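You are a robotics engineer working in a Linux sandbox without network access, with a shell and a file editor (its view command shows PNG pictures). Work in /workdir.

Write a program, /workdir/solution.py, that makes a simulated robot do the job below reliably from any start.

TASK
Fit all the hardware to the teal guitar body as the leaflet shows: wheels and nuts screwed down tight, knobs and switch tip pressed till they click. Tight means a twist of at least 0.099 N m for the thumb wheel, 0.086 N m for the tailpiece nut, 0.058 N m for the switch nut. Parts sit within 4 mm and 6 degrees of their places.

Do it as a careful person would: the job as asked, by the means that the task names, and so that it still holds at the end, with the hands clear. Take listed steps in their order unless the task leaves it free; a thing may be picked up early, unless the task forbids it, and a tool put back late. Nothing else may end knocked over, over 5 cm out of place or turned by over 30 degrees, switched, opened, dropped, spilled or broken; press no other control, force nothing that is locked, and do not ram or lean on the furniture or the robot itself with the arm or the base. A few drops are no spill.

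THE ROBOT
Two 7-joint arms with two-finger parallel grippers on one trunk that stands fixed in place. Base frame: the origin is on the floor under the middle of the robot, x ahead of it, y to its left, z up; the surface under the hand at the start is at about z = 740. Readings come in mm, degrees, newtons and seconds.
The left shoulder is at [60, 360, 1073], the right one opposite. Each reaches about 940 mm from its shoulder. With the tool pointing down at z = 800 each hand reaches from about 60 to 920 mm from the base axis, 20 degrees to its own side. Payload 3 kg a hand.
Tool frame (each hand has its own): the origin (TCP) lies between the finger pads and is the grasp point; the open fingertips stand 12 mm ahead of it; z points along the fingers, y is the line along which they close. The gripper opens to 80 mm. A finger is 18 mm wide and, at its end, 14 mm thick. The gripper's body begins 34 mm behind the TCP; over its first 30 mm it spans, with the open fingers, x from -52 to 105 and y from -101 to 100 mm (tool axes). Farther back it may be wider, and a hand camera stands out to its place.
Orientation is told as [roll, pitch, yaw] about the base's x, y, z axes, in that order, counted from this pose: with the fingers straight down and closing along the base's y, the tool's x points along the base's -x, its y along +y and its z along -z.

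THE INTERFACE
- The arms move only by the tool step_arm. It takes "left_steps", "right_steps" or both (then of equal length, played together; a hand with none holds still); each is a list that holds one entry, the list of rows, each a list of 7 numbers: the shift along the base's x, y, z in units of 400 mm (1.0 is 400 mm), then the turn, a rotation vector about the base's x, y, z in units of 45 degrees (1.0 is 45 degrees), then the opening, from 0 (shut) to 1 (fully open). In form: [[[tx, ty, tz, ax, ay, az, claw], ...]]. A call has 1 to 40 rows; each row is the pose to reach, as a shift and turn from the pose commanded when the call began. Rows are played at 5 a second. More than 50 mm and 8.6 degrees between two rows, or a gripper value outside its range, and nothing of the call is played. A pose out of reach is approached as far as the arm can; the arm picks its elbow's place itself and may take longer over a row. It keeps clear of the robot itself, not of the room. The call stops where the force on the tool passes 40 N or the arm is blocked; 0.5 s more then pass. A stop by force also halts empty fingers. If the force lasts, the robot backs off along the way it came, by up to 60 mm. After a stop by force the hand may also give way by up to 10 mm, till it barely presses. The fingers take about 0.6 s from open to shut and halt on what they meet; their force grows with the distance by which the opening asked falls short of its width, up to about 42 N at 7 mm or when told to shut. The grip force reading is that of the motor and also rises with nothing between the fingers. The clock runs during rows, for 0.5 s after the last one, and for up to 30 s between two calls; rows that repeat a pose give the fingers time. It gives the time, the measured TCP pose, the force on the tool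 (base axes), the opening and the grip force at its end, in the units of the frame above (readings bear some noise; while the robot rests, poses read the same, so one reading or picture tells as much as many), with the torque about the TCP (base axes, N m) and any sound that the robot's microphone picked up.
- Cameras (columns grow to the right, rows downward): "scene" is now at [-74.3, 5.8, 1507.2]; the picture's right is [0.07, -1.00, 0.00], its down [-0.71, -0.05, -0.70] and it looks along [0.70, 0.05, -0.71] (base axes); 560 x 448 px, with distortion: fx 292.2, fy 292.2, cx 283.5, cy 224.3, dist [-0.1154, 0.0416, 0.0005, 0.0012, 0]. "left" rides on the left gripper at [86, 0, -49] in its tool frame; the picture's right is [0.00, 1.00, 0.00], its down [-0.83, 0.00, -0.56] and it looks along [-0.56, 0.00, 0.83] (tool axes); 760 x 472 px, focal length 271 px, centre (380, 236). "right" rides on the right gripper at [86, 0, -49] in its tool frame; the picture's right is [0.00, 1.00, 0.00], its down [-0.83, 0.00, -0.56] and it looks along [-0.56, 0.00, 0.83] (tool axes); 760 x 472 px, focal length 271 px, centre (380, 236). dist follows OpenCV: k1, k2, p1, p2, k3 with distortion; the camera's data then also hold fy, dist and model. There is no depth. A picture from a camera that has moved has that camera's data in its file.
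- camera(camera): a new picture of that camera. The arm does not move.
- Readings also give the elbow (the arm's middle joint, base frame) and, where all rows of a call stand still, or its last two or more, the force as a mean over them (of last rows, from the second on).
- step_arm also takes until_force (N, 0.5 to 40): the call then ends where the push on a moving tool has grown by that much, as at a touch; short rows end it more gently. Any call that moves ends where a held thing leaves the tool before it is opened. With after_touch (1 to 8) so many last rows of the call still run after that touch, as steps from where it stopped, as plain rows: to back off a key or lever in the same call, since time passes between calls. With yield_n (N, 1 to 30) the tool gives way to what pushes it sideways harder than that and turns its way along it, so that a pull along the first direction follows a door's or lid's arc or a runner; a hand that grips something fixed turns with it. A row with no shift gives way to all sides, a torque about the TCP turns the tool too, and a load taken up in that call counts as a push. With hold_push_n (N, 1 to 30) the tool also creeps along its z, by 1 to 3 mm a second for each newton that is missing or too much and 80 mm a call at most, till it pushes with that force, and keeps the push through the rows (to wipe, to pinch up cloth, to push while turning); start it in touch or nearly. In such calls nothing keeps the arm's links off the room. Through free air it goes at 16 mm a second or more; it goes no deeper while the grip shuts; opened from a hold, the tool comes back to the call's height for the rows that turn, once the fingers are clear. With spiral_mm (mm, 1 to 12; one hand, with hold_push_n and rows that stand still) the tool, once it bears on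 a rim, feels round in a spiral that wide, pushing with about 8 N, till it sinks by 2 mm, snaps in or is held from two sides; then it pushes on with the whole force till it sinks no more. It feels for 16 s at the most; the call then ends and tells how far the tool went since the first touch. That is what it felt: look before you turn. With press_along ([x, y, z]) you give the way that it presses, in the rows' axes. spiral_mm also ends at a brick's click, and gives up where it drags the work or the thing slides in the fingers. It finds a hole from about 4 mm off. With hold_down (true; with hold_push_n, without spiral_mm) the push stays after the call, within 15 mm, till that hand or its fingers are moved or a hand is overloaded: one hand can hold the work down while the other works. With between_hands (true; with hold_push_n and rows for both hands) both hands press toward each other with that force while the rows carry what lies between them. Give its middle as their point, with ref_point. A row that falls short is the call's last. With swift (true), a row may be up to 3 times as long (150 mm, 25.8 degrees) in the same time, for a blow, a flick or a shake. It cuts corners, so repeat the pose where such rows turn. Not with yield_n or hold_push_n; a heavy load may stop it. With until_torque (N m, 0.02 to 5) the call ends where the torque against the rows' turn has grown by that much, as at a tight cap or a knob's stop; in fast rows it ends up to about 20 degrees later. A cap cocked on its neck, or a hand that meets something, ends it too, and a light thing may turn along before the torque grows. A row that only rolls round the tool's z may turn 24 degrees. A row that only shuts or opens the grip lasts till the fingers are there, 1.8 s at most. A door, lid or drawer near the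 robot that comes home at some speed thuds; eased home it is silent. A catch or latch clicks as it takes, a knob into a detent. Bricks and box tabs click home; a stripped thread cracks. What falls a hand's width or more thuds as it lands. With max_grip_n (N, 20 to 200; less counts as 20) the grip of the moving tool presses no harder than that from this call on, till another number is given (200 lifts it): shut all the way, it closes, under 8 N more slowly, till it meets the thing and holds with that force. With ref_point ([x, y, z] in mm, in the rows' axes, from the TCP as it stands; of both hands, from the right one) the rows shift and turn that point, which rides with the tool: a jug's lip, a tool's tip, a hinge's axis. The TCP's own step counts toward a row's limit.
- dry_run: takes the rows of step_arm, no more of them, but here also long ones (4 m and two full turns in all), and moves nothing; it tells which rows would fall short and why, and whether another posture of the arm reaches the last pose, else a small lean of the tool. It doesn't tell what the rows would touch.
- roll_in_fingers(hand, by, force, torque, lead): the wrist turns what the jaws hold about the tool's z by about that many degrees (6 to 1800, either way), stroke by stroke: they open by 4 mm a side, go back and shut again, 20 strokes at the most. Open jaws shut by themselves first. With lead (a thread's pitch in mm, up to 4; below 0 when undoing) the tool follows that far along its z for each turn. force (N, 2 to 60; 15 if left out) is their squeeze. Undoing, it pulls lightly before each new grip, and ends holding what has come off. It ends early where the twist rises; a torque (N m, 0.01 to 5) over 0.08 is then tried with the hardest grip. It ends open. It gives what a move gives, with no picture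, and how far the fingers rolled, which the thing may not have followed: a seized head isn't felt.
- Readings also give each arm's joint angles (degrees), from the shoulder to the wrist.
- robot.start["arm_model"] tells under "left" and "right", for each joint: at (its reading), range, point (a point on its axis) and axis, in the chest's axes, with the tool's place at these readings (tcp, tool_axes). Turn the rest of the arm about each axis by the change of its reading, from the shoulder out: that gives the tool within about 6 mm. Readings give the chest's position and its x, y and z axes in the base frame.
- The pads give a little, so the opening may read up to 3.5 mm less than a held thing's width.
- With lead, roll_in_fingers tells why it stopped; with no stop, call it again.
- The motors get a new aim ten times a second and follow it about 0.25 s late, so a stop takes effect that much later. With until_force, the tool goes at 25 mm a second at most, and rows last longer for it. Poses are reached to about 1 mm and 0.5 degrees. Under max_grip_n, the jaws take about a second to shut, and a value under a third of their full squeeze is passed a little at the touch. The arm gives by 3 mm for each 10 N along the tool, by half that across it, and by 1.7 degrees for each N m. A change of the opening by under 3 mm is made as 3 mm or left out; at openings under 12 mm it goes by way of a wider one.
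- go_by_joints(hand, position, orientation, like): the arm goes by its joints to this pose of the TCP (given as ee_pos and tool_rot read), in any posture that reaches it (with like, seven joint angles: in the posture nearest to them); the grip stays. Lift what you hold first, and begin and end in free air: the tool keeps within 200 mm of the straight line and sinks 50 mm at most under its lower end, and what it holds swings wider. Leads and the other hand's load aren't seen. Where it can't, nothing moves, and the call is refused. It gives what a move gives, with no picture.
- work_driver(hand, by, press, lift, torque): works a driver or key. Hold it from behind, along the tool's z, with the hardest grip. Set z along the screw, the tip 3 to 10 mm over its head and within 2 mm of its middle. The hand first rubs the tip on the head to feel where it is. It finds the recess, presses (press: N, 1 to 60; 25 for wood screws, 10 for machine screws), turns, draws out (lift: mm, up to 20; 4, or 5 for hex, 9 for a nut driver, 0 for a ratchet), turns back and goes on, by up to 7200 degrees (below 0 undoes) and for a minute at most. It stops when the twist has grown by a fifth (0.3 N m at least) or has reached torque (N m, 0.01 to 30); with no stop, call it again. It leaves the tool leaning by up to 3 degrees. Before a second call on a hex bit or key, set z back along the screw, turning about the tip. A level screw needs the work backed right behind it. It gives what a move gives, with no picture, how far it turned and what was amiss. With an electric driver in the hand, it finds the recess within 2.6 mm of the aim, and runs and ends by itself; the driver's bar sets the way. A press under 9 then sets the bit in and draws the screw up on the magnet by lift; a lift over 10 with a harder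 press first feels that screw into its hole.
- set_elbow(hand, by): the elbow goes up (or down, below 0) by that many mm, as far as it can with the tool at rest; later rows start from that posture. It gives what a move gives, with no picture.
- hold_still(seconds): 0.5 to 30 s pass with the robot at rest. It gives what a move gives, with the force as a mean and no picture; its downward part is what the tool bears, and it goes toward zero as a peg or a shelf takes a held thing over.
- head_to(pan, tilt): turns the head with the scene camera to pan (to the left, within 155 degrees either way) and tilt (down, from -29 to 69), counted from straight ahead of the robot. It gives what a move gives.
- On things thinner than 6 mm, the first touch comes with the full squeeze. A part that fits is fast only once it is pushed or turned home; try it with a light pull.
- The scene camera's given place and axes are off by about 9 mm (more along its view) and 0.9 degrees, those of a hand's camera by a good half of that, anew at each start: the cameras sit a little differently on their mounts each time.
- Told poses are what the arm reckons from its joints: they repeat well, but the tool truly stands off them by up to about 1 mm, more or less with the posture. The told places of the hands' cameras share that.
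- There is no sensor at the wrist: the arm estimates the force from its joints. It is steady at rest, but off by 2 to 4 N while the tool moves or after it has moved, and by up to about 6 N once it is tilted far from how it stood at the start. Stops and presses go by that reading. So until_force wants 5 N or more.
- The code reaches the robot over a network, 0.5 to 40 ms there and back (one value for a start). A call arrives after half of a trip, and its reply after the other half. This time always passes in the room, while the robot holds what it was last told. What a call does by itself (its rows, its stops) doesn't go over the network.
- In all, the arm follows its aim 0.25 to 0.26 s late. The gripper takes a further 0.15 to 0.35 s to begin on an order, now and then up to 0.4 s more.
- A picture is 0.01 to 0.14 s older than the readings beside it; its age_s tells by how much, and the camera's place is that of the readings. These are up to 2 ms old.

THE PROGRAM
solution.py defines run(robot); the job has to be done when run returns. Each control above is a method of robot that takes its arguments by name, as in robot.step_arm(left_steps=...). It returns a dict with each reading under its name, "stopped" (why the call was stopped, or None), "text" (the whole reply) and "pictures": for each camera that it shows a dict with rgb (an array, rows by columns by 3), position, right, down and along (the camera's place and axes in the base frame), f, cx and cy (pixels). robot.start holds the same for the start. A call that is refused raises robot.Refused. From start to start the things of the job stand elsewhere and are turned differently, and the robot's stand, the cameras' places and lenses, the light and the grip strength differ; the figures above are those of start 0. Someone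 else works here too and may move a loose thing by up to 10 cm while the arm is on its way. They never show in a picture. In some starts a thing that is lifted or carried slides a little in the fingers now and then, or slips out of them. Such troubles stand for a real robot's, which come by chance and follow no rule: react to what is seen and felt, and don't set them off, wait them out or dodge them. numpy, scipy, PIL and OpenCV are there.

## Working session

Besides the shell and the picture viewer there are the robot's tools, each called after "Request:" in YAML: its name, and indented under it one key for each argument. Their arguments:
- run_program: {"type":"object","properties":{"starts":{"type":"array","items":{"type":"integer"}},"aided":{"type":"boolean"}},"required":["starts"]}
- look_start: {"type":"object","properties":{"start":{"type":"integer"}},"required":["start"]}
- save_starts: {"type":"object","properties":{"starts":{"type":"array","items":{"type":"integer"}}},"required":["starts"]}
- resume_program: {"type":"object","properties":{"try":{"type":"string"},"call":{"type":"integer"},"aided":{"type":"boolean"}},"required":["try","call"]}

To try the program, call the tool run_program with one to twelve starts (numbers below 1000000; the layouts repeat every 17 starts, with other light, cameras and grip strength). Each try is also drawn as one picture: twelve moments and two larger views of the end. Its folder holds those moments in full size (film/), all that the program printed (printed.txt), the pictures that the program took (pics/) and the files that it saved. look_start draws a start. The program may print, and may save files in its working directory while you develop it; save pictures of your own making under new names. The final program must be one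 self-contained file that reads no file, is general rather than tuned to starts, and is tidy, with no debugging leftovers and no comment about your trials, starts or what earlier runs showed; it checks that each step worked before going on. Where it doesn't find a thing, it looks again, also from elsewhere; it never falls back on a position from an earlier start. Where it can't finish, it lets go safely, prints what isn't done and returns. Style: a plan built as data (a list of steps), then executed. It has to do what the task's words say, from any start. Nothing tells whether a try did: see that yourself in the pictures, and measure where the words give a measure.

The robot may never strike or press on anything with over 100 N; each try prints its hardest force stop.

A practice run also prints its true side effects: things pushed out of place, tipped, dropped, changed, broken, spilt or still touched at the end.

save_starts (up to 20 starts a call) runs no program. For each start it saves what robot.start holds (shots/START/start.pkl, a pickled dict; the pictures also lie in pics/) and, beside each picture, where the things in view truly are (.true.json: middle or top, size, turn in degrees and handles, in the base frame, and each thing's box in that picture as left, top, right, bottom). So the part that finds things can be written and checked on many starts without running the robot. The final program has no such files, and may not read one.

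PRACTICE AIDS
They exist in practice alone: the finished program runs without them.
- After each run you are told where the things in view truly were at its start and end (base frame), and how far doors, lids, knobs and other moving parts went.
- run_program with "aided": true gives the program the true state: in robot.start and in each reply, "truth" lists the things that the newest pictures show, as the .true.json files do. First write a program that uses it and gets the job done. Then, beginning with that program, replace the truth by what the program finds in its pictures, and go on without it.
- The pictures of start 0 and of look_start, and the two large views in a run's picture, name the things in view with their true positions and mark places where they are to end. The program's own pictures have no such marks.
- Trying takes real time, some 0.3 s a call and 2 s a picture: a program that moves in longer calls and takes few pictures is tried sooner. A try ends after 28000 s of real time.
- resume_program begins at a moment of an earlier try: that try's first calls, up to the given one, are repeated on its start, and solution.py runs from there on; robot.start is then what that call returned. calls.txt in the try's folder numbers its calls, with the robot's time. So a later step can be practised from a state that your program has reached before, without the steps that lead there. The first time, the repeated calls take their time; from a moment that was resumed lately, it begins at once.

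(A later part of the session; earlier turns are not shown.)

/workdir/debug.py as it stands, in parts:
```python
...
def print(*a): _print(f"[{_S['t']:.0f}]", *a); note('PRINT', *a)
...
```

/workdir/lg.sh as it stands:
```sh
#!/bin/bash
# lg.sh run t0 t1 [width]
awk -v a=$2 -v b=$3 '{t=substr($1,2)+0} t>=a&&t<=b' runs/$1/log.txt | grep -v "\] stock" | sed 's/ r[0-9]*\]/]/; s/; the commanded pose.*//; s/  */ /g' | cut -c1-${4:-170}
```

Request:
run_program:
  starts: [35,36,37,38,39,40,41,42,43,44,45,46]
  aided: true

```text
start 35: the program ran to its end; ended at 313 s after 208 calls; force stops 0; side effects: none; picture: runs/029_start35/film.png
truly, at the start (base frame, mm): guitar body middle [653.0, 75.0, 775.0], turned -87.0 degrees; gold pickup middle [535.0, 333.0, 755.0], turned -172.0 degrees; pickup ring middle [633.0, 384.0, 744.0], turned 140.0 degrees; black pickup middle [684.0, 543.0, 755.0], turned -55.0 degrees; pickup ring middle [727.0, 439.0, 744.0], turned -4.0 degrees; guitar bridge middle [833.0, 491.0, 747.0], turned -142.0 degrees; tailpiece middle [925.0, 437.0, 746.0], turned -7.0 degrees; switch ring middle [595.0, -329.0, 759.0], turned -119.0 degrees; thumb wheel middle [655.0, -215.0, 744.0], turned -124.0 degrees; tailpiece nut middle [695.0, -296.0, 745.0], turned 150.0 degrees; thumb wheel middle [685.0, -168.0, 744.0], turned -98.0 degrees; tailpiece nut middle [508.0, -284.0, 745.0], turned 171.0 degrees; cream knob middle [751.0, -278.0, 748.0], turned -29.0 degrees; cream knob middle [902.0, -243.0, 748.0], turned -82.0 degrees; black knob middle [799.0, -270.0, 748.0], turned 5.0 degrees; black knob middle [567.0, -192.0, 748.0], turned 171.0 degrees
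truly, at the end (base frame, mm): 
[186] staged tailpiece
[270] staged tailpiece
[313] staged tailpiece
[313] tailpiece: a move was refused: row 1 steps farther than a row can; nothing moved; looking again
[313] tailpiece: a move was refused: row 1 steps farther than a row can; nothing moved; looking again
[313] tailpiece: a move was refused: row 1 steps farther than a row can; nothing moved; looking again
[313] tailpiece: a move was refused: row 1 steps farther than a row can; nothing moved; looking again
[313] FAILED 
[313] Stopping: a move was refused: row 1 steps farther than a row can; nothing moved.
[313] Not done: tailpiece, thumb wheel, thumb wheel, bridge, tailpiece nut, tailpiece nut, black pickup, gold pickup, pickup ring, pickup ring, switch ring, switch nut, switch tip, cream knob, cream knob, black knob, black knob

start 36: the program ran to its end; ended at 553 s after 701 calls; force stops 0; side effects: none; picture: runs/029_start36/film.png
truly, at the start (base frame, mm): guitar body middle [459.0, -15.0, 775.0], turned -90.0 degrees; gold pickup middle [410.0, 268.0, 755.0], turned 178.0 degrees; pickup ring middle [497.0, 422.0, 744.0], turned -26.0 degrees; black pickup middle [352.0, 410.0, 755.0], turned 42.0 degrees; pickup ring middle [635.0, 397.0, 744.0], turned -161.0 degrees; guitar bridge middle [739.0, 208.0, 747.0], turned -18.0 degrees; tailpiece middle [590.0, 280.0, 746.0], turned 129.0 degrees; switch ring middle [383.0, -282.0, 759.0], turned -66.0 degrees; thumb wheel middle [279.0, -95.0, 744.0], turned -26.0 degrees; tailpiece nut middle [519.0, -341.0, 745.0], turned -180.0 degrees; thumb wheel middle [577.0, -327.0, 744.0], turned 6.0 degrees; tailpiece nut middle [389.0, -339.0, 745.0], turned -11.0 degrees; cream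 knob middle [447.0, -462.0, 748.0], turned 131.0 degrees; cream knob middle [450.0, -273.0, 748.0], turned -87.0 degrees; black knob middle [470.0, -337.0, 748.0], turned 56.0 degrees; black knob middle [456.0, -391.0, 748.0], turned -22.0 degrees
truly, at the end (base frame, mm): guitar body middle [459.0, -15.0, 775.0], turned -90.0 degrees; gold pickup middle [410.0, 268.0, 755.0], turned 178.0 degrees; pickup ring middle [497.0, 422.0, 744.0], turned -26.0 degrees; black pickup middle [352.0, 410.0, 755.0], turned 42.0 degrees; pickup ring middle [635.0, 397.0, 744.0], turned -161.0 degrees; guitar bridge middle [510.0, 228.0, 786.0], turned 66.0 degrees; tailpiece middle [645.0, 147.0, 746.0], turned 19.0 degrees; switch ring middle [383.0, -282.0, 759.0], turned -66.0 degrees; thumb wheel middle [279.0, -95.0, 744.0], turned -26.0 degrees; tailpiece nut middle [519.0, -341.0, 745.0], turned -180.0 degrees; thumb wheel middle [577.0, -327.0, 744.0], turned 6.0 degrees; tailpiece nut middle [389.0, -339.0, 745.0], turned -11.0 degrees; cream knob middle [447.0, -462.0, 748.0], turned 131.0 degrees; cream knob middle [450.0, -273.0, 748.0], turned -87.0 degrees; black knob middle [470.0, -337.0, 748.0], turned 56.0 degrees; black knob middle [456.0, -391.0, 748.0], turned -22.0 degrees
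[173] staged bridge
[494] bridge: no way is clear for the left hand; looking again
[494] bridge: no way is clear for the left hand; looking again
[494] bridge: no way is clear for the left hand; looking again
[494] bridge: no way is clear for the left hand; looking again
[494] FAILED 
[553] Not done: tailpiece, thumb wheel, thumb wheel, bridge, tailpiece nut, tailpiece nut, black pickup, gold pickup, pickup ring, pickup ring, switch ring, switch nut, switch tip, cream knob, cream knob, black knob, black knob

start 37: the program ran to its end; ended at 938 s after 1012 calls; force stops 0; side effects: none; picture: runs/029_start37/film.png
truly, at the start (base frame, mm): guitar body middle [497.0, -20.0, 775.0], turned -91.0 degrees; gold pickup middle [421.0, 233.0, 755.0], turned -155.0 degrees; pickup ring middle [523.0, 454.0, 744.0], turned -2.0 degrees; black pickup middle [343.0, 373.0, 755.0], turned 61.0 degrees; pickup ring middle [470.0, 352.0, 744.0], turned -74.0 degrees; guitar bridge middle [687.0, 244.0, 747.0], turned -68.0 degrees; tailpiece middle [671.0, 340.0, 746.0], turned 52.0 degrees; switch ring middle [430.0, -417.0, 759.0], turned -80.0 degrees; thumb wheel middle [726.0, -463.0, 744.0], turned 95.0 degrees; tailpiece nut middle [559.0, -433.0, 745.0], turned -154.0 degrees; thumb wheel middle [352.0, -335.0, 744.0], turned -75.0 degrees; tailpiece nut middle [604.0, -379.0, 745.0], turned -18.0 degrees; cream knob middle [416.0, -267.0, 748.0], turned -99.0 degrees; cream knob middle [363.0, -401.0, 748.0], turned -24.0 degrees; black knob middle [526.0, -297.0, 748.0], turned 83.0 degrees; black knob middle [712.0, -347.0, 748.0], turned -19.0 degrees
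truly, at the end (base frame, mm): guitar body middle [496.0, -20.0, 775.0], turned -91.0 degrees; pickup ring middle [523.0, 454.0, 744.0], turned -2.0 degrees; pickup ring middle [470.0, 352.0, 744.0], turned -74.0 degrees; guitar bridge middle [520.0, 273.0, 747.0], turned -30.0 degrees; tailpiece middle [499.0, 92.0, 791.0], turned 89.0 degrees; switch ring middle [430.0, -417.0, 759.0], turned -80.0 degrees; thumb wheel middle [535.0, 39.0, 794.0], turned -42.0 degrees; tailpiece nut middle [559.0, -433.0, 745.0], turned -154.0 degrees; thumb wheel middle [461.0, 40.0, 794.0], turned -121.0 degrees; tailpiece nut middle [604.0, -379.0, 745.0], turned -18.0 degrees; cream knob middle [416.0, -267.0, 748.0], turned -99.0 degrees; cream knob middle [363.0, -401.0, 748.0], turned -24.0 degrees; black knob middle [526.0, -297.0, 748.0], turned 83.0 degrees; black knob middle [712.0, -347.0, 748.0], turned -19.0 degrees; switch nut middle [779.0, -347.0, 744.0], turned -61.0 degrees; switch tip middle [635.0, -250.0, 746.0], turned -85.0 degrees
[244] staged bridge
[298] staged bridge
[688] bridge: the bridge could not be picked up; looking again
[906] bridge: no way is clear for the left hand; looking again
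[917] bridge: no way is clear for the left hand; looking again
[920] bridge: no way is clear for the left hand; looking again
[920] FAILED 
[920] Not done: bridge, tailpiece nut, tailpiece nut, black pickup, gold pickup, pickup ring, pickup ring, switch ring, switch nut, switch tip, cream knob, cream knob, black knob, black knob

start 38: the program ran to its end; ended at 1800 s after 1141 calls; force stops 1, the hardest at 40 N; side effects: none; picture: runs/029_start38/film.png
truly, at the start (base frame, mm): guitar body middle [495.0, 6.0, 775.0], turned -84.0 degrees; gold pickup middle [557.0, 365.0, 755.0], turned 154.0 degrees; pickup ring middle [385.0, 276.0, 744.0], turned 93.0 degrees; black pickup middle [405.0, 350.0, 755.0], turned -92.0 degrees; pickup ring middle [434.0, 481.0, 744.0], turned -106.0 degrees; guitar bridge middle [773.0, 388.0, 747.0], turned 43.0 degrees; tailpiece middle [782.0, 163.0, 746.0], turned 107.0 degrees; switch ring middle [405.0, -399.0, 759.0], turned -79.0 degrees; thumb wheel middle [494.0, -247.0, 744.0], turned -55.0 degrees; tailpiece nut middle [382.0, -281.0, 745.0], turned -139.0 degrees; thumb wheel middle [539.0, -422.0, 744.0], turned 138.0 degrees; tailpiece nut middle [447.0, -285.0, 745.0], turned 139.0 degrees; cream knob middle [476.0, -377.0, 748.0], turned -112.0 degrees; cream knob middle [618.0, -384.0, 748.0], turned 16.0 degrees; black knob middle [555.0, -327.0, 748.0], turned 90.0 degrees; black knob middle [615.0, -254.0, 748.0], turned 81.0 degrees
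truly, at the end (base frame, mm): guitar body middle [496.0, 6.0, 775.0], turned -84.0 degrees; gold pickup middle [554.0, 367.0, 755.0], turned 153.0 degrees; pickup ring middle [385.0, 276.0, 744.0], turned 93.0 degrees; black pickup middle [405.0, 350.0, 755.0], turned -92.0 degrees; pickup ring middle [434.0, 481.0, 744.0], turned -106.0 degrees; guitar bridge middle [359.0, -179.0, 747.0], turned -171.0 degrees; tailpiece middle [782.0, 163.0, 746.0], turned 107.0 degrees; switch ring middle [405.0, -399.0, 759.0], turned -79.0 degrees; thumb wheel middle [494.0, -247.0, 744.0], turned -55.0 degrees; tailpiece nut middle [382.0, -281.0, 745.0], turned -139.0 degrees; thumb wheel middle [539.0, -422.0, 744.0], turned 138.0 degrees; tailpiece nut middle [447.0, -285.0, 745.0], turned 139.0 degrees; cream knob middle [476.0, -377.0, 748.0], turned -112.0 degrees; cream knob middle [618.0, -384.0, 748.0], turned 16.0 degrees; black knob middle [555.0, -327.0, 748.0], turned 90.0 degrees; black knob middle [615.0, -254.0, 748.0], turned 81.0 degrees
[140] staged bridge
[214] staged bridge
[424] staged bridge
[534] bridge: the fingers did not get hold of the bridge; looking again
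[944] bridge: no bridge is in sight; looking again
[1236] bridge: no bridge is in sight; looking again
[1794] bridge: the bridge could not be picked up; looking again
[1794] FAILED 
[1800] Not done: tailpiece, thumb wheel, thumb wheel, bridge, tailpiece nut, tailpiece nut, black pickup, gold pickup, pickup ring, pickup ring, switch ring, switch nut, switch tip, cream knob, cream knob, black knob, black knob

start 39: the program ran to its end; ended at 477 s after 344 calls; force stops 0; side effects: none; picture: runs/029_start39/film.png
truly, at the start (base frame, mm): guitar body middle [462.0, -63.0, 775.0], turned -88.0 degrees; gold pickup middle [326.0, 305.0, 755.0], turned -27.0 degrees; pickup ring middle [580.0, 403.0, 744.0], turned -11.0 degrees; black pickup middle [415.0, 202.0, 755.0], turned -1.0 degrees; pickup ring middle [464.0, 321.0, 744.0], turned 92.0 degrees; guitar bridge middle [679.0, 197.0, 747.0], turned 144.0 degrees; tailpiece middle [602.0, 222.0, 746.0], turned 1.0 degrees; switch ring middle [359.0, -366.0, 759.0], turned -112.0 degrees; thumb wheel middle [279.0, -168.0, 744.0], turned -179.0 degrees; tailpiece nut middle [498.0, -309.0, 745.0], turned -37.0 degrees; thumb wheel middle [505.0, -401.0, 744.0], turned -144.0 degrees; tailpiece nut middle [456.0, -372.0, 745.0], turned 156.0 degrees; cream knob middle [295.0, -384.0, 748.0], turned -135.0 degrees; cream knob middle [711.0, -509.0, 748.0], turned 102.0 degrees; black knob middle [624.0, -503.0, 748.0], turned 160.0 degrees; black knob middle [397.0, -300.0, 748.0], turned -57.0 degrees
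truly, at the end (base frame, mm): guitar body middle [462.0, -63.0, 775.0], turned -88.0 degrees; gold pickup middle [326.0, 305.0, 755.0], turned -27.0 degrees; pickup ring middle [580.0, 403.0, 744.0], turned -11.0 degrees; black pickup middle [415.0, 202.0, 755.0], turned -1.0 degrees; pickup ring middle [464.0, 321.0, 744.0], turned 92.0 degrees; guitar bridge middle [679.0, 197.0, 747.0], turned 144.0 degrees; tailpiece middle [460.0, 49.0, 791.0], turned -89.0 degrees; switch ring middle [359.0, -366.0, 759.0], turned -112.0 degrees; thumb wheel middle [279.0, -168.0, 744.0], turned -179.0 degrees; tailpiece nut middle [498.0, -309.0, 745.0], turned -37.0 degrees; thumb wheel middle [505.0, -401.0, 744.0], turned -144.0 degrees; tailpiece nut middle [456.0, -372.0, 745.0], turned 156.0 degrees; cream knob middle [295.0, -384.0, 748.0], turned -135.0 degrees; cream knob middle [711.0, -509.0, 748.0], turned 102.0 degrees; black knob middle [624.0, -503.0, 748.0], turned 160.0 degrees; black knob middle [397.0, -300.0, 748.0], turned -57.0 degrees
[111] staged tailpiece
[158] staged tailpiece
[210] staged tailpiece
[271] staged tailpiece
[365] staged tailpiece
[411] staged tailpiece
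[477] Not done: thumb wheel, thumb wheel, bridge, tailpiece nut, tailpiece nut, black pickup, gold pickup, pickup ring, pickup ring, switch ring, switch nut, switch tip, cream knob, cream knob, black knob, black knob

start 40: the program ran to its end; ended at 854 s after 644 calls; force stops 0; side effects: none; picture: runs/029_start40/film.png
truly, at the start (base frame, mm): guitar body middle [478.0, -62.0, 775.0], turned -91.0 degrees; gold pickup middle [395.0, 270.0, 755.0], turned 12.0 degrees; pickup ring middle [454.0, 359.0, 744.0], turned 90.0 degrees; black pickup middle [322.0, 393.0, 755.0], turned -76.0 degrees; pickup ring middle [638.0, 287.0, 744.0], turned 142.0 degrees; guitar bridge middle [521.0, 233.0, 747.0], turned 127.0 degrees; tailpiece middle [753.0, 271.0, 746.0], turned -108.0 degrees; switch ring middle [376.0, -453.0, 759.0], turned -73.0 degrees; thumb wheel middle [477.0, -303.0, 744.0], turned 18.0 degrees; tailpiece nut middle [338.0, -311.0, 745.0], turned 111.0 degrees; thumb wheel middle [328.0, -513.0, 744.0], turned 4.0 degrees; tailpiece nut middle [268.0, -101.0, 745.0], turned 128.0 degrees; cream knob middle [286.0, -203.0, 748.0], turned 92.0 degrees; cream knob middle [452.0, -416.0, 748.0], turned -104.0 degrees; black knob middle [345.0, -368.0, 748.0], turned -64.0 degrees; black knob middle [673.0, -420.0, 748.0], turned -40.0 degrees
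truly, at the end (base frame, mm): guitar body middle [478.0, -62.0, 775.0], turned -91.0 degrees; gold pickup middle [395.0, 270.0, 755.0], turned 12.0 degrees; pickup ring middle [454.0, 359.0, 744.0], turned 90.0 degrees; black pickup middle [322.0, 393.0, 755.0], turned -76.0 degrees; pickup ring middle [638.0, 287.0, 744.0], turned 142.0 degrees; guitar bridge middle [521.0, 233.0, 747.0], turned 127.0 degrees; tailpiece middle [753.0, 271.0, 746.0], turned -108.0 degrees; switch ring middle [376.0, -453.0, 759.0], turned -73.0 degrees; thumb wheel middle [477.0, -303.0, 744.0], turned 18.0 degrees; tailpiece nut middle [338.0, -311.0, 745.0], turned 111.0 degrees; thumb wheel middle [328.0, -513.0, 744.0], turned 4.0 degrees; tailpiece nut middle [268.0, -101.0, 745.0], turned 128.0 degrees; cream knob middle [360.0, -29.0, 790.0], turned 90.0 degrees; cream knob middle [384.0, -23.0, 793.0], turned -106.0 degrees; black knob middle [345.0, -368.0, 748.0], turned -64.0 degrees; black knob middle [673.0, -420.0, 748.0], turned -40.0 degrees
[147] staged cream knob
[306] cream knob: the fingers did not get hold of the cream knob; looking again
[466] cream knob: no cream knob is in sight; looking again
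[682] cream knob: no cream knob is in sight; looking again
[844] cream knob: no cream knob is in sight; looking again
[844] FAILED 
[854] Not done: tailpiece, thumb wheel, thumb wheel, bridge, tailpiece nut, tailpiece nut, black pickup, gold pickup, pickup ring, pickup ring, switch ring, switch nut, switch tip, cream knob, black knob, black knob

start 41: the program ran to its end; ended at 601 s after 396 calls; force stops 0; side effects: none; picture: runs/029_start41/film.png
truly, at the start (base frame, mm): guitar body middle [565.0, -18.0, 775.0], turned -90.0 degrees; gold pickup middle [427.0, 273.0, 755.0], turned 110.0 degrees; pickup ring middle [707.0, 370.0, 744.0], turned 87.0 degrees; black pickup middle [573.0, 395.0, 755.0], turned 4.0 degrees; pickup ring middle [435.0, 429.0, 744.0], turned 99.0 degrees; guitar bridge middle [592.0, 238.0, 747.0], turned 48.0 degrees; tailpiece middle [769.0, 274.0, 746.0], turned 158.0 degrees; switch ring middle [569.0, -323.0, 759.0], turned -99.0 degrees; thumb wheel middle [456.0, -364.0, 744.0], turned 19.0 degrees; tailpiece nut middle [628.0, -292.0, 745.0], turned -121.0 degrees; thumb wheel middle [387.0, -422.0, 744.0], turned -19.0 degrees; tailpiece nut middle [466.0, -246.0, 745.0], turned 122.0 degrees; cream knob middle [505.0, -410.0, 748.0], turned -173.0 degrees; cream knob middle [480.0, -471.0, 748.0], turned -114.0 degrees; black knob middle [412.0, -268.0, 748.0], turned -20.0 degrees; black knob middle [642.0, -450.0, 748.0], turned 74.0 degrees
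truly, at the end (base frame, mm): guitar body middle [565.0, -17.0, 775.0], turned -90.0 degrees; gold pickup middle [427.0, 273.0, 755.0], turned 110.0 degrees; pickup ring middle [707.0, 370.0, 744.0], turned 87.0 degrees; black pickup middle [573.0, 395.0, 755.0], turned 4.0 degrees; pickup ring middle [435.0, 429.0, 744.0], turned 99.0 degrees; guitar bridge middle [592.0, 238.0, 747.0], turned 48.0 degrees; tailpiece middle [769.0, 274.0, 746.0], turned 158.0 degrees; switch ring middle [569.0, -323.0, 759.0], turned -99.0 degrees; thumb wheel middle [603.0, 42.0, 794.0], turned -121.0 degrees; tailpiece nut middle [628.0, -292.0, 745.0], turned -121.0 degrees; thumb wheel middle [387.0, -422.0, 744.0], turned -19.0 degrees; tailpiece nut middle [466.0, -246.0, 745.0], turned 122.0 degrees; cream knob middle [505.0, -410.0, 748.0], turned -173.0 degrees; cream knob middle [480.0, -471.0, 748.0], turned -114.0 degrees; black knob middle [412.0, -268.0, 748.0], turned -20.0 degrees; black knob middle [642.0, -450.0, 748.0], turned 74.0 degrees
[102] thumb wheel: the thumb wheel has left the fingers; looking again
[165] staged thumb wheel
[224] staged thumb wheel
[311] staged thumb wheel
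[394] staged thumb wheel
[467] staged thumb wheel
[522] staged thumb wheel
[601] Not done: tailpiece, thumb wheel, bridge, tailpiece nut, tailpiece nut, black pickup, gold pickup, pickup ring, pickup ring, switch ring, switch nut, switch tip, cream knob, cream knob, black knob, black knob

start 42: the program ran to its end; ended at 2149 s after 1411 calls; force stops 0; side effects: none; picture: runs/029_start42/film.png
truly, at the start (base frame, mm): guitar body middle [439.0, -26.0, 775.0], turned -92.0 degrees; gold pickup middle [748.0, 284.0, 755.0], turned 106.0 degrees; pickup ring middle [710.0, 172.0, 744.0], turned -54.0 degrees; black pickup middle [319.0, 340.0, 755.0], turned -170.0 degrees; pickup ring middle [388.0, 230.0, 744.0], turned -81.0 degrees; guitar bridge middle [502.0, 226.0, 747.0], turned -86.0 degrees; tailpiece middle [593.0, 247.0, 746.0], turned -179.0 degrees; switch ring middle [382.0, -470.0, 759.0], turned -88.0 degrees; thumb wheel middle [344.0, -278.0, 744.0], turned -70.0 degrees; tailpiece nut middle [639.0, -408.0, 745.0], turned -68.0 degrees; thumb wheel middle [584.0, -473.0, 744.0], turned -122.0 degrees; tailpiece nut middle [368.0, -371.0, 745.0], turned -164.0 degrees; cream knob middle [447.0, -460.0, 748.0], turned -141.0 degrees; cream knob middle [649.0, -477.0, 748.0], turned 84.0 degrees; black knob middle [560.0, -290.0, 748.0], turned -83.0 degrees; black knob middle [507.0, -480.0, 748.0], turned -174.0 degrees
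truly, at the end (base frame, mm): guitar body middle [439.0, -26.0, 775.0], turned -92.0 degrees; gold pickup middle [748.0, 284.0, 755.0], turned 106.0 degrees; pickup ring middle [710.0, 172.0, 744.0], turned -54.0 degrees; black pickup middle [319.0, 340.0, 755.0], turned -170.0 degrees; pickup ring middle [388.0, 230.0, 744.0], turned -81.0 degrees; guitar bridge middle [502.0, 226.0, 747.0], turned -86.0 degrees; tailpiece middle [593.0, 247.0, 746.0], turned -179.0 degrees; switch ring middle [409.0, -103.0, 778.0], turned -102.0 degrees; thumb wheel middle [344.0, -278.0, 744.0], turned -70.0 degrees; tailpiece nut middle [639.0, -406.0, 745.0], turned -67.0 degrees; thumb wheel middle [584.0, -473.0, 744.0], turned -122.0 degrees; tailpiece nut middle [368.0, -371.0, 745.0], turned -164.0 degrees; cream knob middle [447.0, -460.0, 748.0], turned -141.0 degrees; cream knob middle [649.0, -477.0, 748.0], turned 84.0 degrees; black knob middle [560.0, -290.0, 748.0], turned -83.0 degrees; black knob middle [507.0, -480.0, 748.0], turned -174.0 degrees
[101] switch ring: the switch ring has left the fingers; looking again
[156] staged switch ring
[274] switch ring: no switch ring is in sight; looking again
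[399] switch ring: no switch ring is in sight; looking again
[527] switch ring: no switch ring is in sight; looking again
[655] switch ring: no switch ring is in sight; looking again
[655] FAILED 
[676] staged switch nut
[859] staged switch nut
[957] staged switch nut
[1180] switch nut: the fingers met something beside the switch nut; looking again
[1766] switch nut: the switch nut could not be picked up; looking again
[2003] switch nut: no switch nut is in sight; looking again
[2138] switch nut: no switch nut is in sight; looking again
[2138] FAILED 
[2149] Not done: tailpiece, thumb wheel, thumb wheel, bridge, tailpiece nut, tailpiece nut, black pickup, gold pickup, pickup ring, pickup ring, switch ring, switch nut, switch tip, cream knob, cream knob, black knob, black knob

start 43: the program ran to its end; ended at 620 s after 427 calls; force stops 0; side effects: none; picture: runs/029_start43/film.png
truly, at the start (base frame, mm): guitar body middle [551.0, 7.0, 775.0], turned -85.0 degrees; gold pickup middle [463.0, 392.0, 755.0], turned 29.0 degrees; pickup ring middle [617.0, 263.0, 744.0], turned -91.0 degrees; black pickup middle [420.0, 251.0, 755.0], turned 89.0 degrees; pickup ring middle [599.0, 440.0, 744.0], turned 42.0 degrees; guitar bridge middle [769.0, 415.0, 747.0], turned -38.0 degrees; tailpiece middle [700.0, 396.0, 746.0], turned -4.0 degrees; switch ring middle [625.0, -338.0, 759.0], turned -108.0 degrees; thumb wheel middle [540.0, -352.0, 744.0], turned 126.0 degrees; tailpiece nut middle [698.0, -441.0, 745.0], turned 137.0 degrees; thumb wheel middle [476.0, -305.0, 744.0], turned -42.0 degrees; tailpiece nut middle [465.0, -415.0, 745.0], turned -147.0 degrees; cream knob middle [458.0, -357.0, 748.0], turned 69.0 degrees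; cream knob middle [481.0, -234.0, 748.0], turned 175.0 degrees; black knob middle [647.0, -405.0, 748.0], turned 170.0 degrees; black knob middle [559.0, -287.0, 748.0], turned 101.0 degrees
truly, at the end (base frame, mm): guitar body middle [551.0, 7.0, 775.0], turned -85.0 degrees; gold pickup middle [463.0, 392.0, 755.0], turned 29.0 degrees; pickup ring middle [617.0, 263.0, 744.0], turned -91.0 degrees; black pickup middle [420.0, 251.0, 755.0], turned 89.0 degrees; pickup ring middle [599.0, 440.0, 744.0], turned 42.0 degrees; guitar bridge middle [769.0, 415.0, 747.0], turned -38.0 degrees; tailpiece middle [700.0, 396.0, 746.0], turned -4.0 degrees; switch ring middle [625.0, -338.0, 759.0], turned -108.0 degrees; thumb wheel middle [540.0, -352.0, 744.0], turned 126.0 degrees; tailpiece nut middle [698.0, -441.0, 745.0], turned 137.0 degrees; thumb wheel middle [476.0, -305.0, 744.0], turned -42.0 degrees; tailpiece nut middle [465.0, -415.0, 745.0], turned -147.0 degrees; cream knob middle [458.0, -357.0, 748.0], turned 69.0 degrees; cream knob middle [481.0, -234.0, 748.0], turned 175.0 degrees; black knob middle [647.0, -405.0, 748.0], turned 170.0 degrees; black knob middle [559.0, -287.0, 748.0], turned 101.0 degrees
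[168] staged switch tip
[231] staged switch tip
[335] staged switch tip
[414] staged switch tip
[476] staged switch tip
[620] Not done: tailpiece, thumb wheel, thumb wheel, bridge, tailpiece nut, tailpiece nut, black pickup, gold pickup, pickup ring, pickup ring, switch ring, switch nut, cream knob, cream knob, black knob, black knob

start 44: the program ran to its end; ended at 1227 s after 838 calls; force stops 0; side effects: none; picture: runs/029_start44/film.png
truly, at the start (base frame, mm): guitar body middle [559.0, -17.0, 775.0], turned -90.0 degrees; gold pickup middle [442.0, 300.0, 755.0], turned 116.0 degrees; pickup ring middle [681.0, 258.0, 744.0], turned -102.0 degrees; black pickup middle [569.0, 252.0, 755.0], turned 81.0 degrees; pickup ring middle [619.0, 444.0, 744.0], turned -10.0 degrees; guitar bridge middle [799.0, 171.0, 747.0], turned 119.0 degrees; tailpiece middle [778.0, 273.0, 746.0], turned 175.0 degrees; switch ring middle [541.0, -279.0, 759.0], turned -65.0 degrees; thumb wheel middle [430.0, -407.0, 744.0], turned 168.0 degrees; tailpiece nut middle [648.0, -286.0, 745.0], turned 156.0 degrees; thumb wheel middle [380.0, -32.0, 744.0], turned 85.0 degrees; tailpiece nut middle [814.0, -365.0, 745.0], turned -23.0 degrees; cream knob middle [534.0, -440.0, 748.0], turned -17.0 degrees; cream knob middle [620.0, -390.0, 748.0], turned -164.0 degrees; black knob middle [672.0, -451.0, 748.0], turned -101.0 degrees; black knob middle [413.0, -265.0, 748.0], turned 59.0 degrees
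truly, at the end (base frame, mm): guitar body middle [559.0, -17.0, 775.0], turned -90.0 degrees; gold pickup middle [442.0, 300.0, 755.0], turned 116.0 degrees; pickup ring middle [681.0, 258.0, 744.0], turned -102.0 degrees; black pickup middle [569.0, 252.0, 755.0], turned 81.0 degrees; pickup ring middle [619.0, 444.0, 744.0], turned -10.0 degrees; guitar bridge middle [799.0, 171.0, 747.0], turned 119.0 degrees; tailpiece middle [561.0, 95.0, 791.0], turned -90.0 degrees; switch ring middle [541.0, -279.0, 759.0], turned -65.0 degrees; thumb wheel middle [459.0, 228.0, 744.0], turned -144.0 degrees; tailpiece nut middle [648.0, -286.0, 745.0], turned 156.0 degrees; thumb wheel middle [486.0, 116.0, 786.0], turned 88.0 degrees; tailpiece nut middle [814.0, -365.0, 745.0], turned -23.0 degrees; cream knob middle [534.0, -440.0, 748.0], turned -17.0 degrees; cream knob middle [620.0, -390.0, 748.0], turned -164.0 degrees; black knob middle [413.0, -265.0, 748.0], turned 59.0 degrees; switch nut middle [705.0, -347.0, 744.0], turned 121.0 degrees
[152] staged thumb wheel
[223] thumb wheel: the fingers did not get hold of the thumb wheel; looking again
[281] thumb wheel: the fingers did not get hold of the thumb wheel; looking again
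[435] thumb wheel: the fingers did not get hold of the thumb wheel; looking again
[598] staged thumb wheel
[780] thumb wheel: the thumb wheel has left the fingers; looking again
[959] staged thumb wheel
[1005] thumb wheel: the fingers met something beside the thumb wheel; looking again
[1062] thumb wheel: the fingers did not get hold of the thumb wheel; looking again
[1116] thumb wheel: the fingers did not get hold of the thumb wheel; looking again
[1222] thumb wheel: the fingers did not get hold of the thumb wheel; looking again
[1222] FAILED 
[1227] Not done: thumb wheel, thumb wheel, bridge, tailpiece nut, tailpiece nut, black pickup, gold pickup, pickup ring, pickup ring, switch ring, switch nut, switch tip, cream knob, cream knob, black knob, black knob

start 45: the program ran to its end; ended at 783 s after 523 calls; force stops 0; side effects: none; picture: runs/029_start45/film.png
truly, at the start (base frame, mm): guitar body middle [665.0, 82.0, 775.0], turned -90.0 degrees; gold pickup middle [604.0, 338.0, 755.0], turned -75.0 degrees; pickup ring middle [734.0, 351.0, 744.0], turned 80.0 degrees; black pickup middle [609.0, 508.0, 755.0], turned 159.0 degrees; pickup ring middle [523.0, 456.0, 744.0], turned 164.0 degrees; guitar bridge middle [679.0, 420.0, 747.0], turned 87.0 degrees; tailpiece middle [818.0, 442.0, 746.0], turned -124.0 degrees; switch ring middle [611.0, -304.0, 759.0], turned -104.0 degrees; thumb wheel middle [637.0, -364.0, 744.0], turned 18.0 degrees; tailpiece nut middle [594.0, -238.0, 745.0], turned -152.0 degrees; thumb wheel middle [675.0, -232.0, 744.0], turned 18.0 degrees; tailpiece nut middle [647.0, -148.0, 745.0], turned -125.0 degrees; cream knob middle [728.0, -154.0, 748.0], turned 60.0 degrees; cream knob middle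 [541.0, -259.0, 748.0], turned 38.0 degrees; black knob middle [569.0, -150.0, 748.0], turned -179.0 degrees; black knob middle [491.0, -301.0, 748.0], turned 111.0 degrees
truly, at the end (base frame, mm): 
[109] staged tailpiece nut
[163] tailpiece nut: the fingers did not get hold of the tailpiece nut; looking again
[227] staged tailpiece nut
[328] staged tailpiece nut
[421] tailpiece nut: the fingers did not get hold of the tailpiece nut; looking again
[532] tailpiece nut: no way is clear for the right hand; looking again
[608] staged tailpiece nut
[695] tailpiece nut: the tailpiece nut is not seated; looking again
[783] Not done: tailpiece, thumb wheel, thumb wheel, bridge, tailpiece nut, black pickup, gold pickup, pickup ring, pickup ring, switch ring, switch nut, switch tip, cream knob, cream knob, black knob, black knob

start 46: the program ran to its end; ended at 1198 s after 865 calls; force stops 0; side effects: gb pickup1 on the floor; picture: runs/029_start46/film.png
truly, at the start (base frame, mm): guitar body middle [574.0, -2.0, 775.0], turned -93.0 degrees; gold pickup middle [474.0, 449.0, 755.0], turned -87.0 degrees; pickup ring middle [717.0, 394.0, 744.0], turned -29.0 degrees; black pickup middle [451.0, 375.0, 755.0], turned -85.0 degrees; pickup ring middle [574.0, 305.0, 744.0], turned -16.0 degrees; guitar bridge middle [828.0, 237.0, 747.0], turned -37.0 degrees; tailpiece middle [841.0, 323.0, 746.0], turned 91.0 degrees; switch ring middle [579.0, -373.0, 759.0], turned -78.0 degrees; thumb wheel middle [382.0, -25.0, 744.0], turned -137.0 degrees; tailpiece nut middle [635.0, -363.0, 745.0], turned 91.0 degrees; thumb wheel middle [401.0, -266.0, 744.0], turned 121.0 degrees; tailpiece nut middle [556.0, -284.0, 745.0], turned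 114.0 degrees; cream knob middle [473.0, -383.0, 748.0], turned 35.0 degrees; cream knob middle [748.0, -411.0, 748.0], turned 12.0 degrees; black knob middle [521.0, -424.0, 748.0], turned 3.0 degrees; black knob middle [450.0, -243.0, 748.0], turned -156.0 degrees
truly, at the end (base frame, mm): guitar body middle [574.0, -2.0, 775.0], turned -93.0 degrees; gold pickup middle [571.0, -80.0, 781.0], turned 87.0 degrees; pickup ring middle [575.0, 2.0, 786.0], turned -93.0 degrees; black pickup middle [359.0, -235.0, 15.0], turned 30.0 degrees; pickup ring middle [409.0, -67.0, 748.0], turned 179.0 degrees; guitar bridge middle [828.0, 237.0, 747.0], turned -37.0 degrees; tailpiece middle [841.0, 323.0, 746.0], turned 91.0 degrees; switch ring middle [579.0, -373.0, 759.0], turned -78.0 degrees; thumb wheel middle [381.0, -25.0, 744.0], turned -138.0 degrees; tailpiece nut middle [635.0, -363.0, 745.0], turned 91.0 degrees; thumb wheel middle [401.0, -266.0, 744.0], turned 121.0 degrees; tailpiece nut middle [556.0, -284.0, 745.0], turned 114.0 degrees; cream knob middle [473.0, -383.0, 748.0], turned 35.0 degrees; cream knob middle [748.0, -411.0, 748.0], turned 12.0 degrees; black knob middle [521.0, -424.0, 748.0], turned 3.0 degrees; black knob middle [450.0, -243.0, 748.0], turned -156.0 degrees
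[115] staged black pickup
[228] black pickup: no black pickup is in sight; looking again
[426] black pickup: no black pickup is in sight; looking again
[548] black pickup: no black pickup is in sight; looking again
[670] black pickup: no black pickup is in sight; looking again
[670] FAILED 
[704] staged gold pickup
[835] staged gold pickup
[961] staged pickup ring
[1017] staged pickup ring
[1101] staged pickup ring
[1198] Not done: tailpiece, thumb wheel, thumb wheel, bridge, tailpiece nut, tailpiece nut, black pickup, pickup ring, switch ring, switch nut, switch tip, cream knob, cream knob, black knob, black knob
```

```bash
cd /workdir; ./lg.sh 029_start36 173 560 190 | grep -v "look [0-9]" | head -70
```

```text
[173 #102] STAGED bridge ('roll', 65) [502.5 310.9 840.3 60.1 -0.1]
[173 #102] PRINT staged bridge
[177 #107] body anew [460.1 -10.7 782.4] -90.08 0.88
[187 #113] body anew [460.6 -11.5 782.5] -89.97 0.84
[194 #117] track [460.4 -11.1 782.8] -90.00 0.84
[194 #117] in place bridge 0.31 [ 0.1 -0.1 3.1]
[197 #121] track [460.7 -11.5 782.5] -89.93 0.84
[197 #121] in place bridge 0.33 [-0.2 0.3 2.5]
[208 #131] TRUTH [('guitar bridge', [548.0, 282.0, 747.0], [-293.0, 88.0, -35.0], 141)]
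[236 #147] which way bridge 90 [-1, 0.0]
[236 #147] way bridge [551.2 277.8 747. ] 90 left Grip(turn=90, pitch=10, skew=-20, along=-30, room=7, righting=0, wall=0, rise=0.0) [486.4 284.5 754.7 60. 10. ]
[244 #152] inspect bridge [549.8 288. 747. ] [-1.4 10.2 -0. ] 0.61 [('bridge', 0.61)]
[258 #162] which way bridge 90 [-1, 0]
[258 #162] way bridge [549.8 288. 747. ] 90 left Grip(turn=90, pitch=0, skew=0, along=30, room=4, righting=0, wall=0, rise=0.0) [516.4 336.4 753.3 60. 0. ]
[266 #167] inspect bridge [551.5 279.5 747. ] [ 1.7 -8.5 -0. ] 0.82 [('bridge', 0.0)]
[288 #184] which way bridge 0 [0.02, -1]
[288 #184] way bridge [550.6 279.8 744.8] 180 left Grip(turn=90, pitch=0, skew=-35, along=-30, room=7, righting=0, wall=0, rise=0.0) [486.4 284.5 753.3 60. -0. ]
[300 #189] inspect bridge [550.9 281.3 744.7] [ 0.2 1.5 -0.1] 0.51 [('bridge', 0.51)]
[305 #191] took bridge [-0.4 0.4 0. 0. 0. ] 15.60
[340 #213] which way bridge 90 [0.0, 0]
[340 #213] way bridge [633.8 142.8 747. ] 90 left Grip(turn=270, pitch=0, skew=0, along=0, room=7, righting=0, wall=0, rise=0.0) [585.4 254.4 753.3 -90. 0. ]
[347 #218] inspect bridge [641.6 146.9 746.9] [ 7.7 4.1 -0. ] 0.53 [('bridge', 0.0)]
[395 #259] which way bridge 90 [0, 0]
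[395 #259] way bridge [496.9 311.4 747. ] 90 left Grip(turn=270, pitch=0, skew=0, along=0, room=7, righting=0, wall=0, rise=0.0) [529.4 282.4 753.3 -90. -0. ]
[407 #265] inspect bridge [508.8 317.9 747. ] [11.9 6.4 -0. ] 0.76 [('bridge', 0.76)]
[417 #274] which way bridge 90 [0.04, 0.1]
[417 #274] way bridge [508.8 317.9 747. ] 90 left Grip(turn=90, pitch=50, skew=0.0, along=np.float64(30.85), room=7.0, righting=91, wall=0, rise=0.0) [525.2 289.8 817. -60. -40. ]
[431 #280] inspect bridge [493. 310.4 747. ] [-15.8 -7.4 -0. ] 0.74 [('bridge', 0.74)]
[446 #290] which way bridge 90 [0, 0]
[446 #290] way bridge [493. 310.4 747. ] 90 left Grip(turn=90, pitch=50, skew=0.0, along=np.float64(30.85), room=7.0, righting=91, wall=0, rise=0.0) [525.2 289.9 817. -60. -40. ]
[456 #295] inspect bridge [494. 311.3 747. ] [1. 0.9 0. ] 0.78 [('bridge', 0.78)]
[461 #297] took bridge [ 0.3 -0.6 0.4 0.2 -0.1] 15.90
[478 #304] way bridge [529.6 282. 785.9] -1 left Grip(turn=90, pitch=-40, skew=0.0, along=-6, room=7.0, righting=-1, wall=0, rise=0.0) [557.4 285.3 755.5 90. 50. ]
[486 #309] inspect bridge [527.9 283.5 786. ] [-1.7 1.5 0.1] 0.63 [('bridge', 0.63)]
[491 #311] took bridge [ 0.1 -0.1 -0.1 -0.2 -0.1] 15.00
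[494 #334] PRINT bridge: no way is clear for the left hand; looking again
[494 #426] PRINT bridge: no way is clear for the left hand; looking again
[494 #516] PRINT bridge: no way is clear for the left hand; looking again
[494 #609] PRINT bridge: no way is clear for the left hand; looking again
[494 #609] PRINT FAILED 
[494 #680] DONE bridge
[528 #686] > step_arm heard: thud
[553 #701] PRINT Not done: tailpiece, thumb wheel, thumb wheel, bridge, tailpiece nut, tailpiece nut, black pickup, gold pickup, pickup ring, pickup ring, switch ring, switch nut, switch tip
[553 #701] real 1101.22
```

```bash
cd /workdir; awk '{t=substr($1,2)+0} t>=200&&t<=495' runs/029_start36/log.txt | sed 's/ r[0-9]*\]/]/; s/  */ /g' | python3 -c "
import sys,re
for l in sys.stdin:
    if '] stock' in l: print(l.split(']')[0],'stock',[m for m in re.findall(r\"\('(?:bridge|tailpiece)',[^)]*\)\",l)])
    elif 'look' in l: print(l[:60].strip())
" | head -70; sed -n '305,330p' runs/029_start36/calls.txt | cut -c1-150
```

```text
[205 #127] look 22 left [469.1 361.1 917.5 0.3 9.5] [-52 -6
[208 #131] look 23 left [539.3 260.9 888.5 0.1 25.3] [-38 29
[208 #131 stock ["('tailpiece', 0, 590.0, 279.0, 746.0, 0.89)", "('bridge', 0, 558.0, 273.0, 745.0, 0.52)"]
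[218 #135] look 24 left [619.8 438.8 917.1 -0.1 10.3] [-50 2
[220 #139] look 25 left [656.3 332.5 888.4 0.2 25. ] [-31 44
[220 #139 stock ["('tailpiece', 0, 590.0, 279.0, 746.0, 0.93)", "('bridge', 90, 551.0, 278.0, 747.0, 0.63)"]
[231 #143] look 26 left [ 551.3 278. 868.3 -180.2 0. ] [ -66
[236 #147] look 27 left [551.5 277.9 868.2 -40.2 -0.3] [-51
[244 #152] look 28 left [538.9 258.7 796.3 30.8 10. ] [-32 3
[253 #158] look 29 left [ 549.9 287.9 868.5 -180. 0. ] [ -68
[258 #162] look 30 left [549.7 288.3 868.1 -40. 0.1] [-51 22
[266 #167] look 31 left [568.4 311.5 795.3 51.2 0. ] [-27 28
[270 #172] look 32 left [516.5 337.8 917. 0. 9.8] [-53 6 56
[273 #176] look 33 left [587.3 238.4 889.5 -0.2 25.3] [-31 3
[273 #176 stock ["('tailpiece', 0, 591.0, 279.0, 746.0, 0.92)", "('bridge', 0, 551.0, 280.0, 745.0, 0.68)"]
[283 #180] look 34 left [549.7 279.5 868.6 -39.9 -0.4] [-51
[288 #184] look 35 left [ 551.1 280.4 867.6 -180.2 0.4] [ -6
[300 #189] look 36 left [532.4 256.6 795. 16.1 0. ] [-29 27
[320 #201] look 37 left [467.5 361. 917. -0.2 9.9] [-49 -6 4
[322 #205] look 38 left [538.6 261.1 889.1 -0. 25. ] [-34 26
[322 #205 stock ["('bridge', 90, 634.0, 143.0, 747.0, 0.64)", "('bridge', 0, 502.0, 309.0, 745.0, 0.62)"]
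[334 #209] look 39 left [ 633.6 142.6 868. -159.8 0.1] [ -36
[340 #213] look 40 left [634.1 142.9 868.3 19.8 0. ] [-14 33
[347 #218] look 41 left [633.8 142.7 795.4 -67.9 -0.3] [-21
[352 #223] look 42 left [600.5 192.7 917.1 -0.1 10. ] [-26 2
[354 #227] look 43 left [639. 122.7 889.1 -0.1 25. ] [-11 48
[354 #227 stock ["('tailpiece', 0, 647.0, 146.0, 746.0, 0.91)", "('bridge', 90, 503.0, 310.0, 747.0, 0.46)"]
[358 #231] look 44 left [619.4 179.3 916.7 0.1 9.8] [-23 30
[362 #235] look 45 left [639.5 126. 889.6 -0.1 24.9] [-12 48
[362 #235 stock ["('tailpiece', 0, 647.0, 146.0, 746.0, 0.93)", "('bridge', 90, 635.0, 137.0, 747.0, 0.51)"]
[367 #239] look 46 left [349.6 178. 916.9 0.2 10.3] [-23 -25
[371 #243] look 47 left [420.5 78.7 888.5 -0.2 24.8] [-25 23
[371 #243 stock ["('tailpiece', 0, 647.0, 146.0, 746.0, 0.93)", "('bridge', 90, 635.0, 137.0, 747.0, 0.51)"]
[378 #247] look 48 left [350. 438.6 916.7 0. 10.2] [-49 -28
[381 #251] look 49 left [420.4 338.4 889.4 0.1 24.8] [-53 1
[381 #251 stock ["('tailpiece', 0, 647.0, 146.0, 746.0, 0.93)", "('bridge', 90, 497.0, 311.0, 747.0, 0.69)"]
[389 #255] look 50 left [497. 311.7 868.1 -19.8 0.1] [-52 8
[395 #259] look 51 left [ 497.2 310.9 868.1 -180.3 0.3] [ -7
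[407 #265] look 52 left [497.2 311.1 794.9 59.9 0.1] [-30 21
[412 #270] look 53 left [509.5 317.9 868.2 -20. -0.1] [-53 1
[417 #274] look 54 left [ 508.2 317.8 868.8 -180.2 0.4] [ -7
[431 #280] look 55 left [548.1 388.4 797.7 60.3 49.9] [-48 4
[441 #286] look 56 left [ 493.1 311.3 868.4 -179.8 0.2] [ -7
[446 #290] look 57 left [493.1 310.2 868.3 -19.8 -0.1] [-54
[456 #295] look 58 left [533.1 380.9 796.6 60.2 50.4] [-52 4
[486 #309] look 59 left [494.8 262.3 858.7 29.6 -39.8] [ 90
[494 #334] PRINT bridge: no way is clear for the left hand;
[494 #426] PRINT bridge: no way is clear for the left hand;
[494 #516] PRINT bridge: no way is clear for the left hand;
[494 #609] PRINT bridge: no way is clear for the left hand;
305 478.3 s dry_run
306 483.6 s step_arm
307 485.5 s step_arm
308 486.2 s step_arm
309 486.3 s camera
310 489.4 s step_arm
311 490.9 s step_arm
312 493.7 s step_arm
313 493.7 s dry_run
314 493.8 s dry_run
315 493.8 s dry_run
316 493.9 s dry_run
317 493.9 s dry_run
318 494.0 s dry_run
319 494.1 s dry_run
320 494.1 s dry_run
321 494.2 s dry_run
322 494.2 s dry_run
323 494.2 s dry_run
324 494.3 s dry_run
325 494.3 s dry_run
326 494.4 s dry_run
327 494.5 s dry_run
328 494.5 s dry_run
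329 494.6 s dry_run
330 494.7 s dry_run
```

```bash
cd /workdir; ./lg.sh 029_start37 298 925 170 | grep -v "look [0-9]\|track\|body anew\|in place" | sed 's/Grip(//; s/skew=0.0, //; s/, wall=0, rise=0.0)//; s/np.float64//' | head -60
```

```text
[298 #205] STAGED bridge ('rnd',) [444.8 50.7 837.1 59.6 -0.1]
[298 #205] PRINT staged bridge
[339 #236] TRUTH [('guitar bridge', [398.0, 64.0, 789.0], [-77.0, -101.0, 6.0], 141)]
[339 #236] drag [397.4 65.3 791.6] None
[351 #246] way bridge [397.4 65.1 791.8] 90 left turn=270, pitch=0, skew=0, along=0, room=7, righting=0, wall=0, rise=6) [578.3 256. 753.3 -90. -0.3]
[366 #253] inspect bridge [396.8 65. 791. ] [-0.6 -0.1 -0.9] 0.91 [('bridge', 0.91)]
[370 #255] took bridge [ 0. -0. 0. -0.4 0.3] 15.80
[381 #259] > step_arm stopped in row 24 (left hand): the force on the tool changed by as much as was asked
[403 #277] which way bridge 90 [0.0, 0.0]
[403 #277] way bridge [574.4 255.7 746.8] 90 left turn=90, pitch=50, along=(30.85), room=7.0, righting=91 [574. 263.5 817. -60
[417 #283] inspect bridge [581.2 254. 746.8] [ 6.8 -1.7 -0. ] 0.78 [('bridge', (0.63))]
[434 #293] which way bridge 90 [0.0, 0.07]
[434 #293] way bridge [581.2 254. 746.8] 90 left turn=90, pitch=0, skew=0, along=0, room=7, righting=0 [578.3 255.9 753.5 60. -0. ]
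[441 #298] inspect bridge [591.4 250.1 746.8] [10.2 -3.9 -0. ] 0.65 [('bridge', 0.53)]
[464 #315] which way bridge 0 [0.04, -1]
[464 #315] way bridge [581.7 257.3 744.7] 180 left turn=90, pitch=0, skew=0, along=0, room=7, righting=0 [578.3 255.9 753.3 60. -0. ]
[472 #320] inspect bridge [576.5 253.3 744.7] [-5.2 -4.1 0. ] 0.51 [('bridge', 0.51)]
[493 #337] which way bridge 0 [0.05, -1]
[493 #337] way bridge [580.2 254.7 744.5] 180 left turn=90, pitch=0, skew=0, along=0, room=7, righting=0 [578.3 255.9 753.5 60. -0. ]
[501 #342] inspect bridge [579.3 253.1 744.5] [-0.9 -1.6 0. ] 0.46 [('bridge', 0.46)]
[505 #344] took bridge [ 0.1 0.1 0. -0.2 0. ] 15.80
[541 #366] which way bridge 90 [0.02, 0.05]
[541 #366] way bridge [575.2 255. 747.2] 90 left turn=270, pitch=0, skew=0, along=0, room=7, righting=0 [578.3 255.9 753.1 -90. -0. ]
[548 #371] inspect bridge [585.6 252.8 747.1] [10.4 -2.2 -0. ] 0.63 [('bridge', 0.51)]
[581 #396] which way bridge 0 [0.08, -1]
[581 #396] way bridge [581.9 255.9 744.8] 180 left turn=90, pitch=50, along=(30.85), room=7.0, righting=181 [ 587.7 261.3 817.
[595 #402] inspect bridge [572.8 254.4 744.8] [-9.1 -1.4 0. ] 0.52 [('bridge', 0.52)]
[671 #458] which way bridge 90 [-1, 0.01]
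[671 #458] drag [ 781. -277.5 747. ] None
[688 #466] PRINT bridge: the bridge could not be picked up; looking again
[725 #494] TRUTH [('guitar bridge', [579.0, 253.0, 747.0], [-269.0, 77.0, -36.0], 141)]
[778 #544] which way bridge 0 [0.05, -1]
[778 #544] way bridge [581.9 256.3 744.7] 180 left turn=90, pitch=50, along=(30.85), room=7.0, righting=181 [ 587.7 261.3 817.
[792 #550] inspect bridge [573.2 254.6 744.7] [-8.7 -1.7 0. ] 0.51 [('bridge', 0.51)]
[849 #595] which way bridge 0 [0.04, -1]
[849 #595] way bridge [572.9 256.8 744.8] 180 left turn=90, pitch=50, along=(30.85), room=7.0, righting=181 [ 587.7 261.3 817.
[863 #601] inspect bridge [574.1 254.9 744.7] [ 1.2 -1.9 -0. ] 0.55 [('bridge', 0.55)]
[868 #603] took bridge [-0.5 0.4 -0.4 -0.3 -0.1] 16.00
[888 #611] way bridge [578.5 256.1 785.9] -1 left turn=90, pitch=-40, along=-6, room=7.0, righting=-1 [578.3 286.8 755.5 90. 50. ]
[898 #616] inspect bridge [577.1 255.5 786.1] [-1.4 -0.7 0.2] 0.59 [('bridge', 0.59)]
[903 #618] took bridge [ 0.3 -0.5 0.6 -0.3 0. ] 15.50
[906 #619] > step_arm left hand out of reach, approached as far as the arm can: row 11 (row 11: joint 5, 6 at its end (1 is at the shoulder); short by 8.0 mm and 1.0 degr
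[906 #620] > step_arm left hand out of reach, approached as far as the arm can: row 1 (row 1: joint 5, 6 at its end (1 is at the shoulder); short by 6.0 mm and 1.0 degree
[906 #644] PRINT bridge: no way is clear for the left hand; looking again
[909 #645] > step_arm left hand out of reach, approached as far as the arm can: row 1 (row 1: joint 5, 6 at its end (1 is at the shoulder); short by 4.0 mm and 1.0 degree
[910 #646] > step_arm left hand out of reach, approached as far as the arm can: row 1 (row 1: joint 5, 6 at its end (1 is at the shoulder); short by 4.0 mm and 1.0 degree
[914 #696] > step_arm left hand out of reach, approached as far as the arm can: row 1 (row 1: joint 5, 6 at its end (1 is at the shoulder); short by 3.0 mm and 1.0 degree
[917 #721] > step_arm left hand out of reach, approached as far as the arm can: row 1 (row 1: joint 5, 6 at its end (1 is at the shoulder); short by 3.0 mm and 1.0 degree
[917 #747] PRINT bridge: no way is clear for the left hand; looking again
[920 #748] > step_arm left hand out of reach, approached as far as the arm can: row 1 (row 1: joint 5, 6 at its end (1 is at the shoulder); short by 3.0 mm and 1.0 degree
[920 #846] PRINT bridge: no way is clear for the left hand; looking again
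[920 #846] PRINT FAILED 
[920 #918] DONE bridge
[920 #1012] PRINT Not done: bridge, tailpiece nut, tailpiece nut, black pickup, gold pickup, pickup ring, pickup ring, switch ring, switch nut, switch tip, cream knob, cr
[920 #1012] real 1636.65
```

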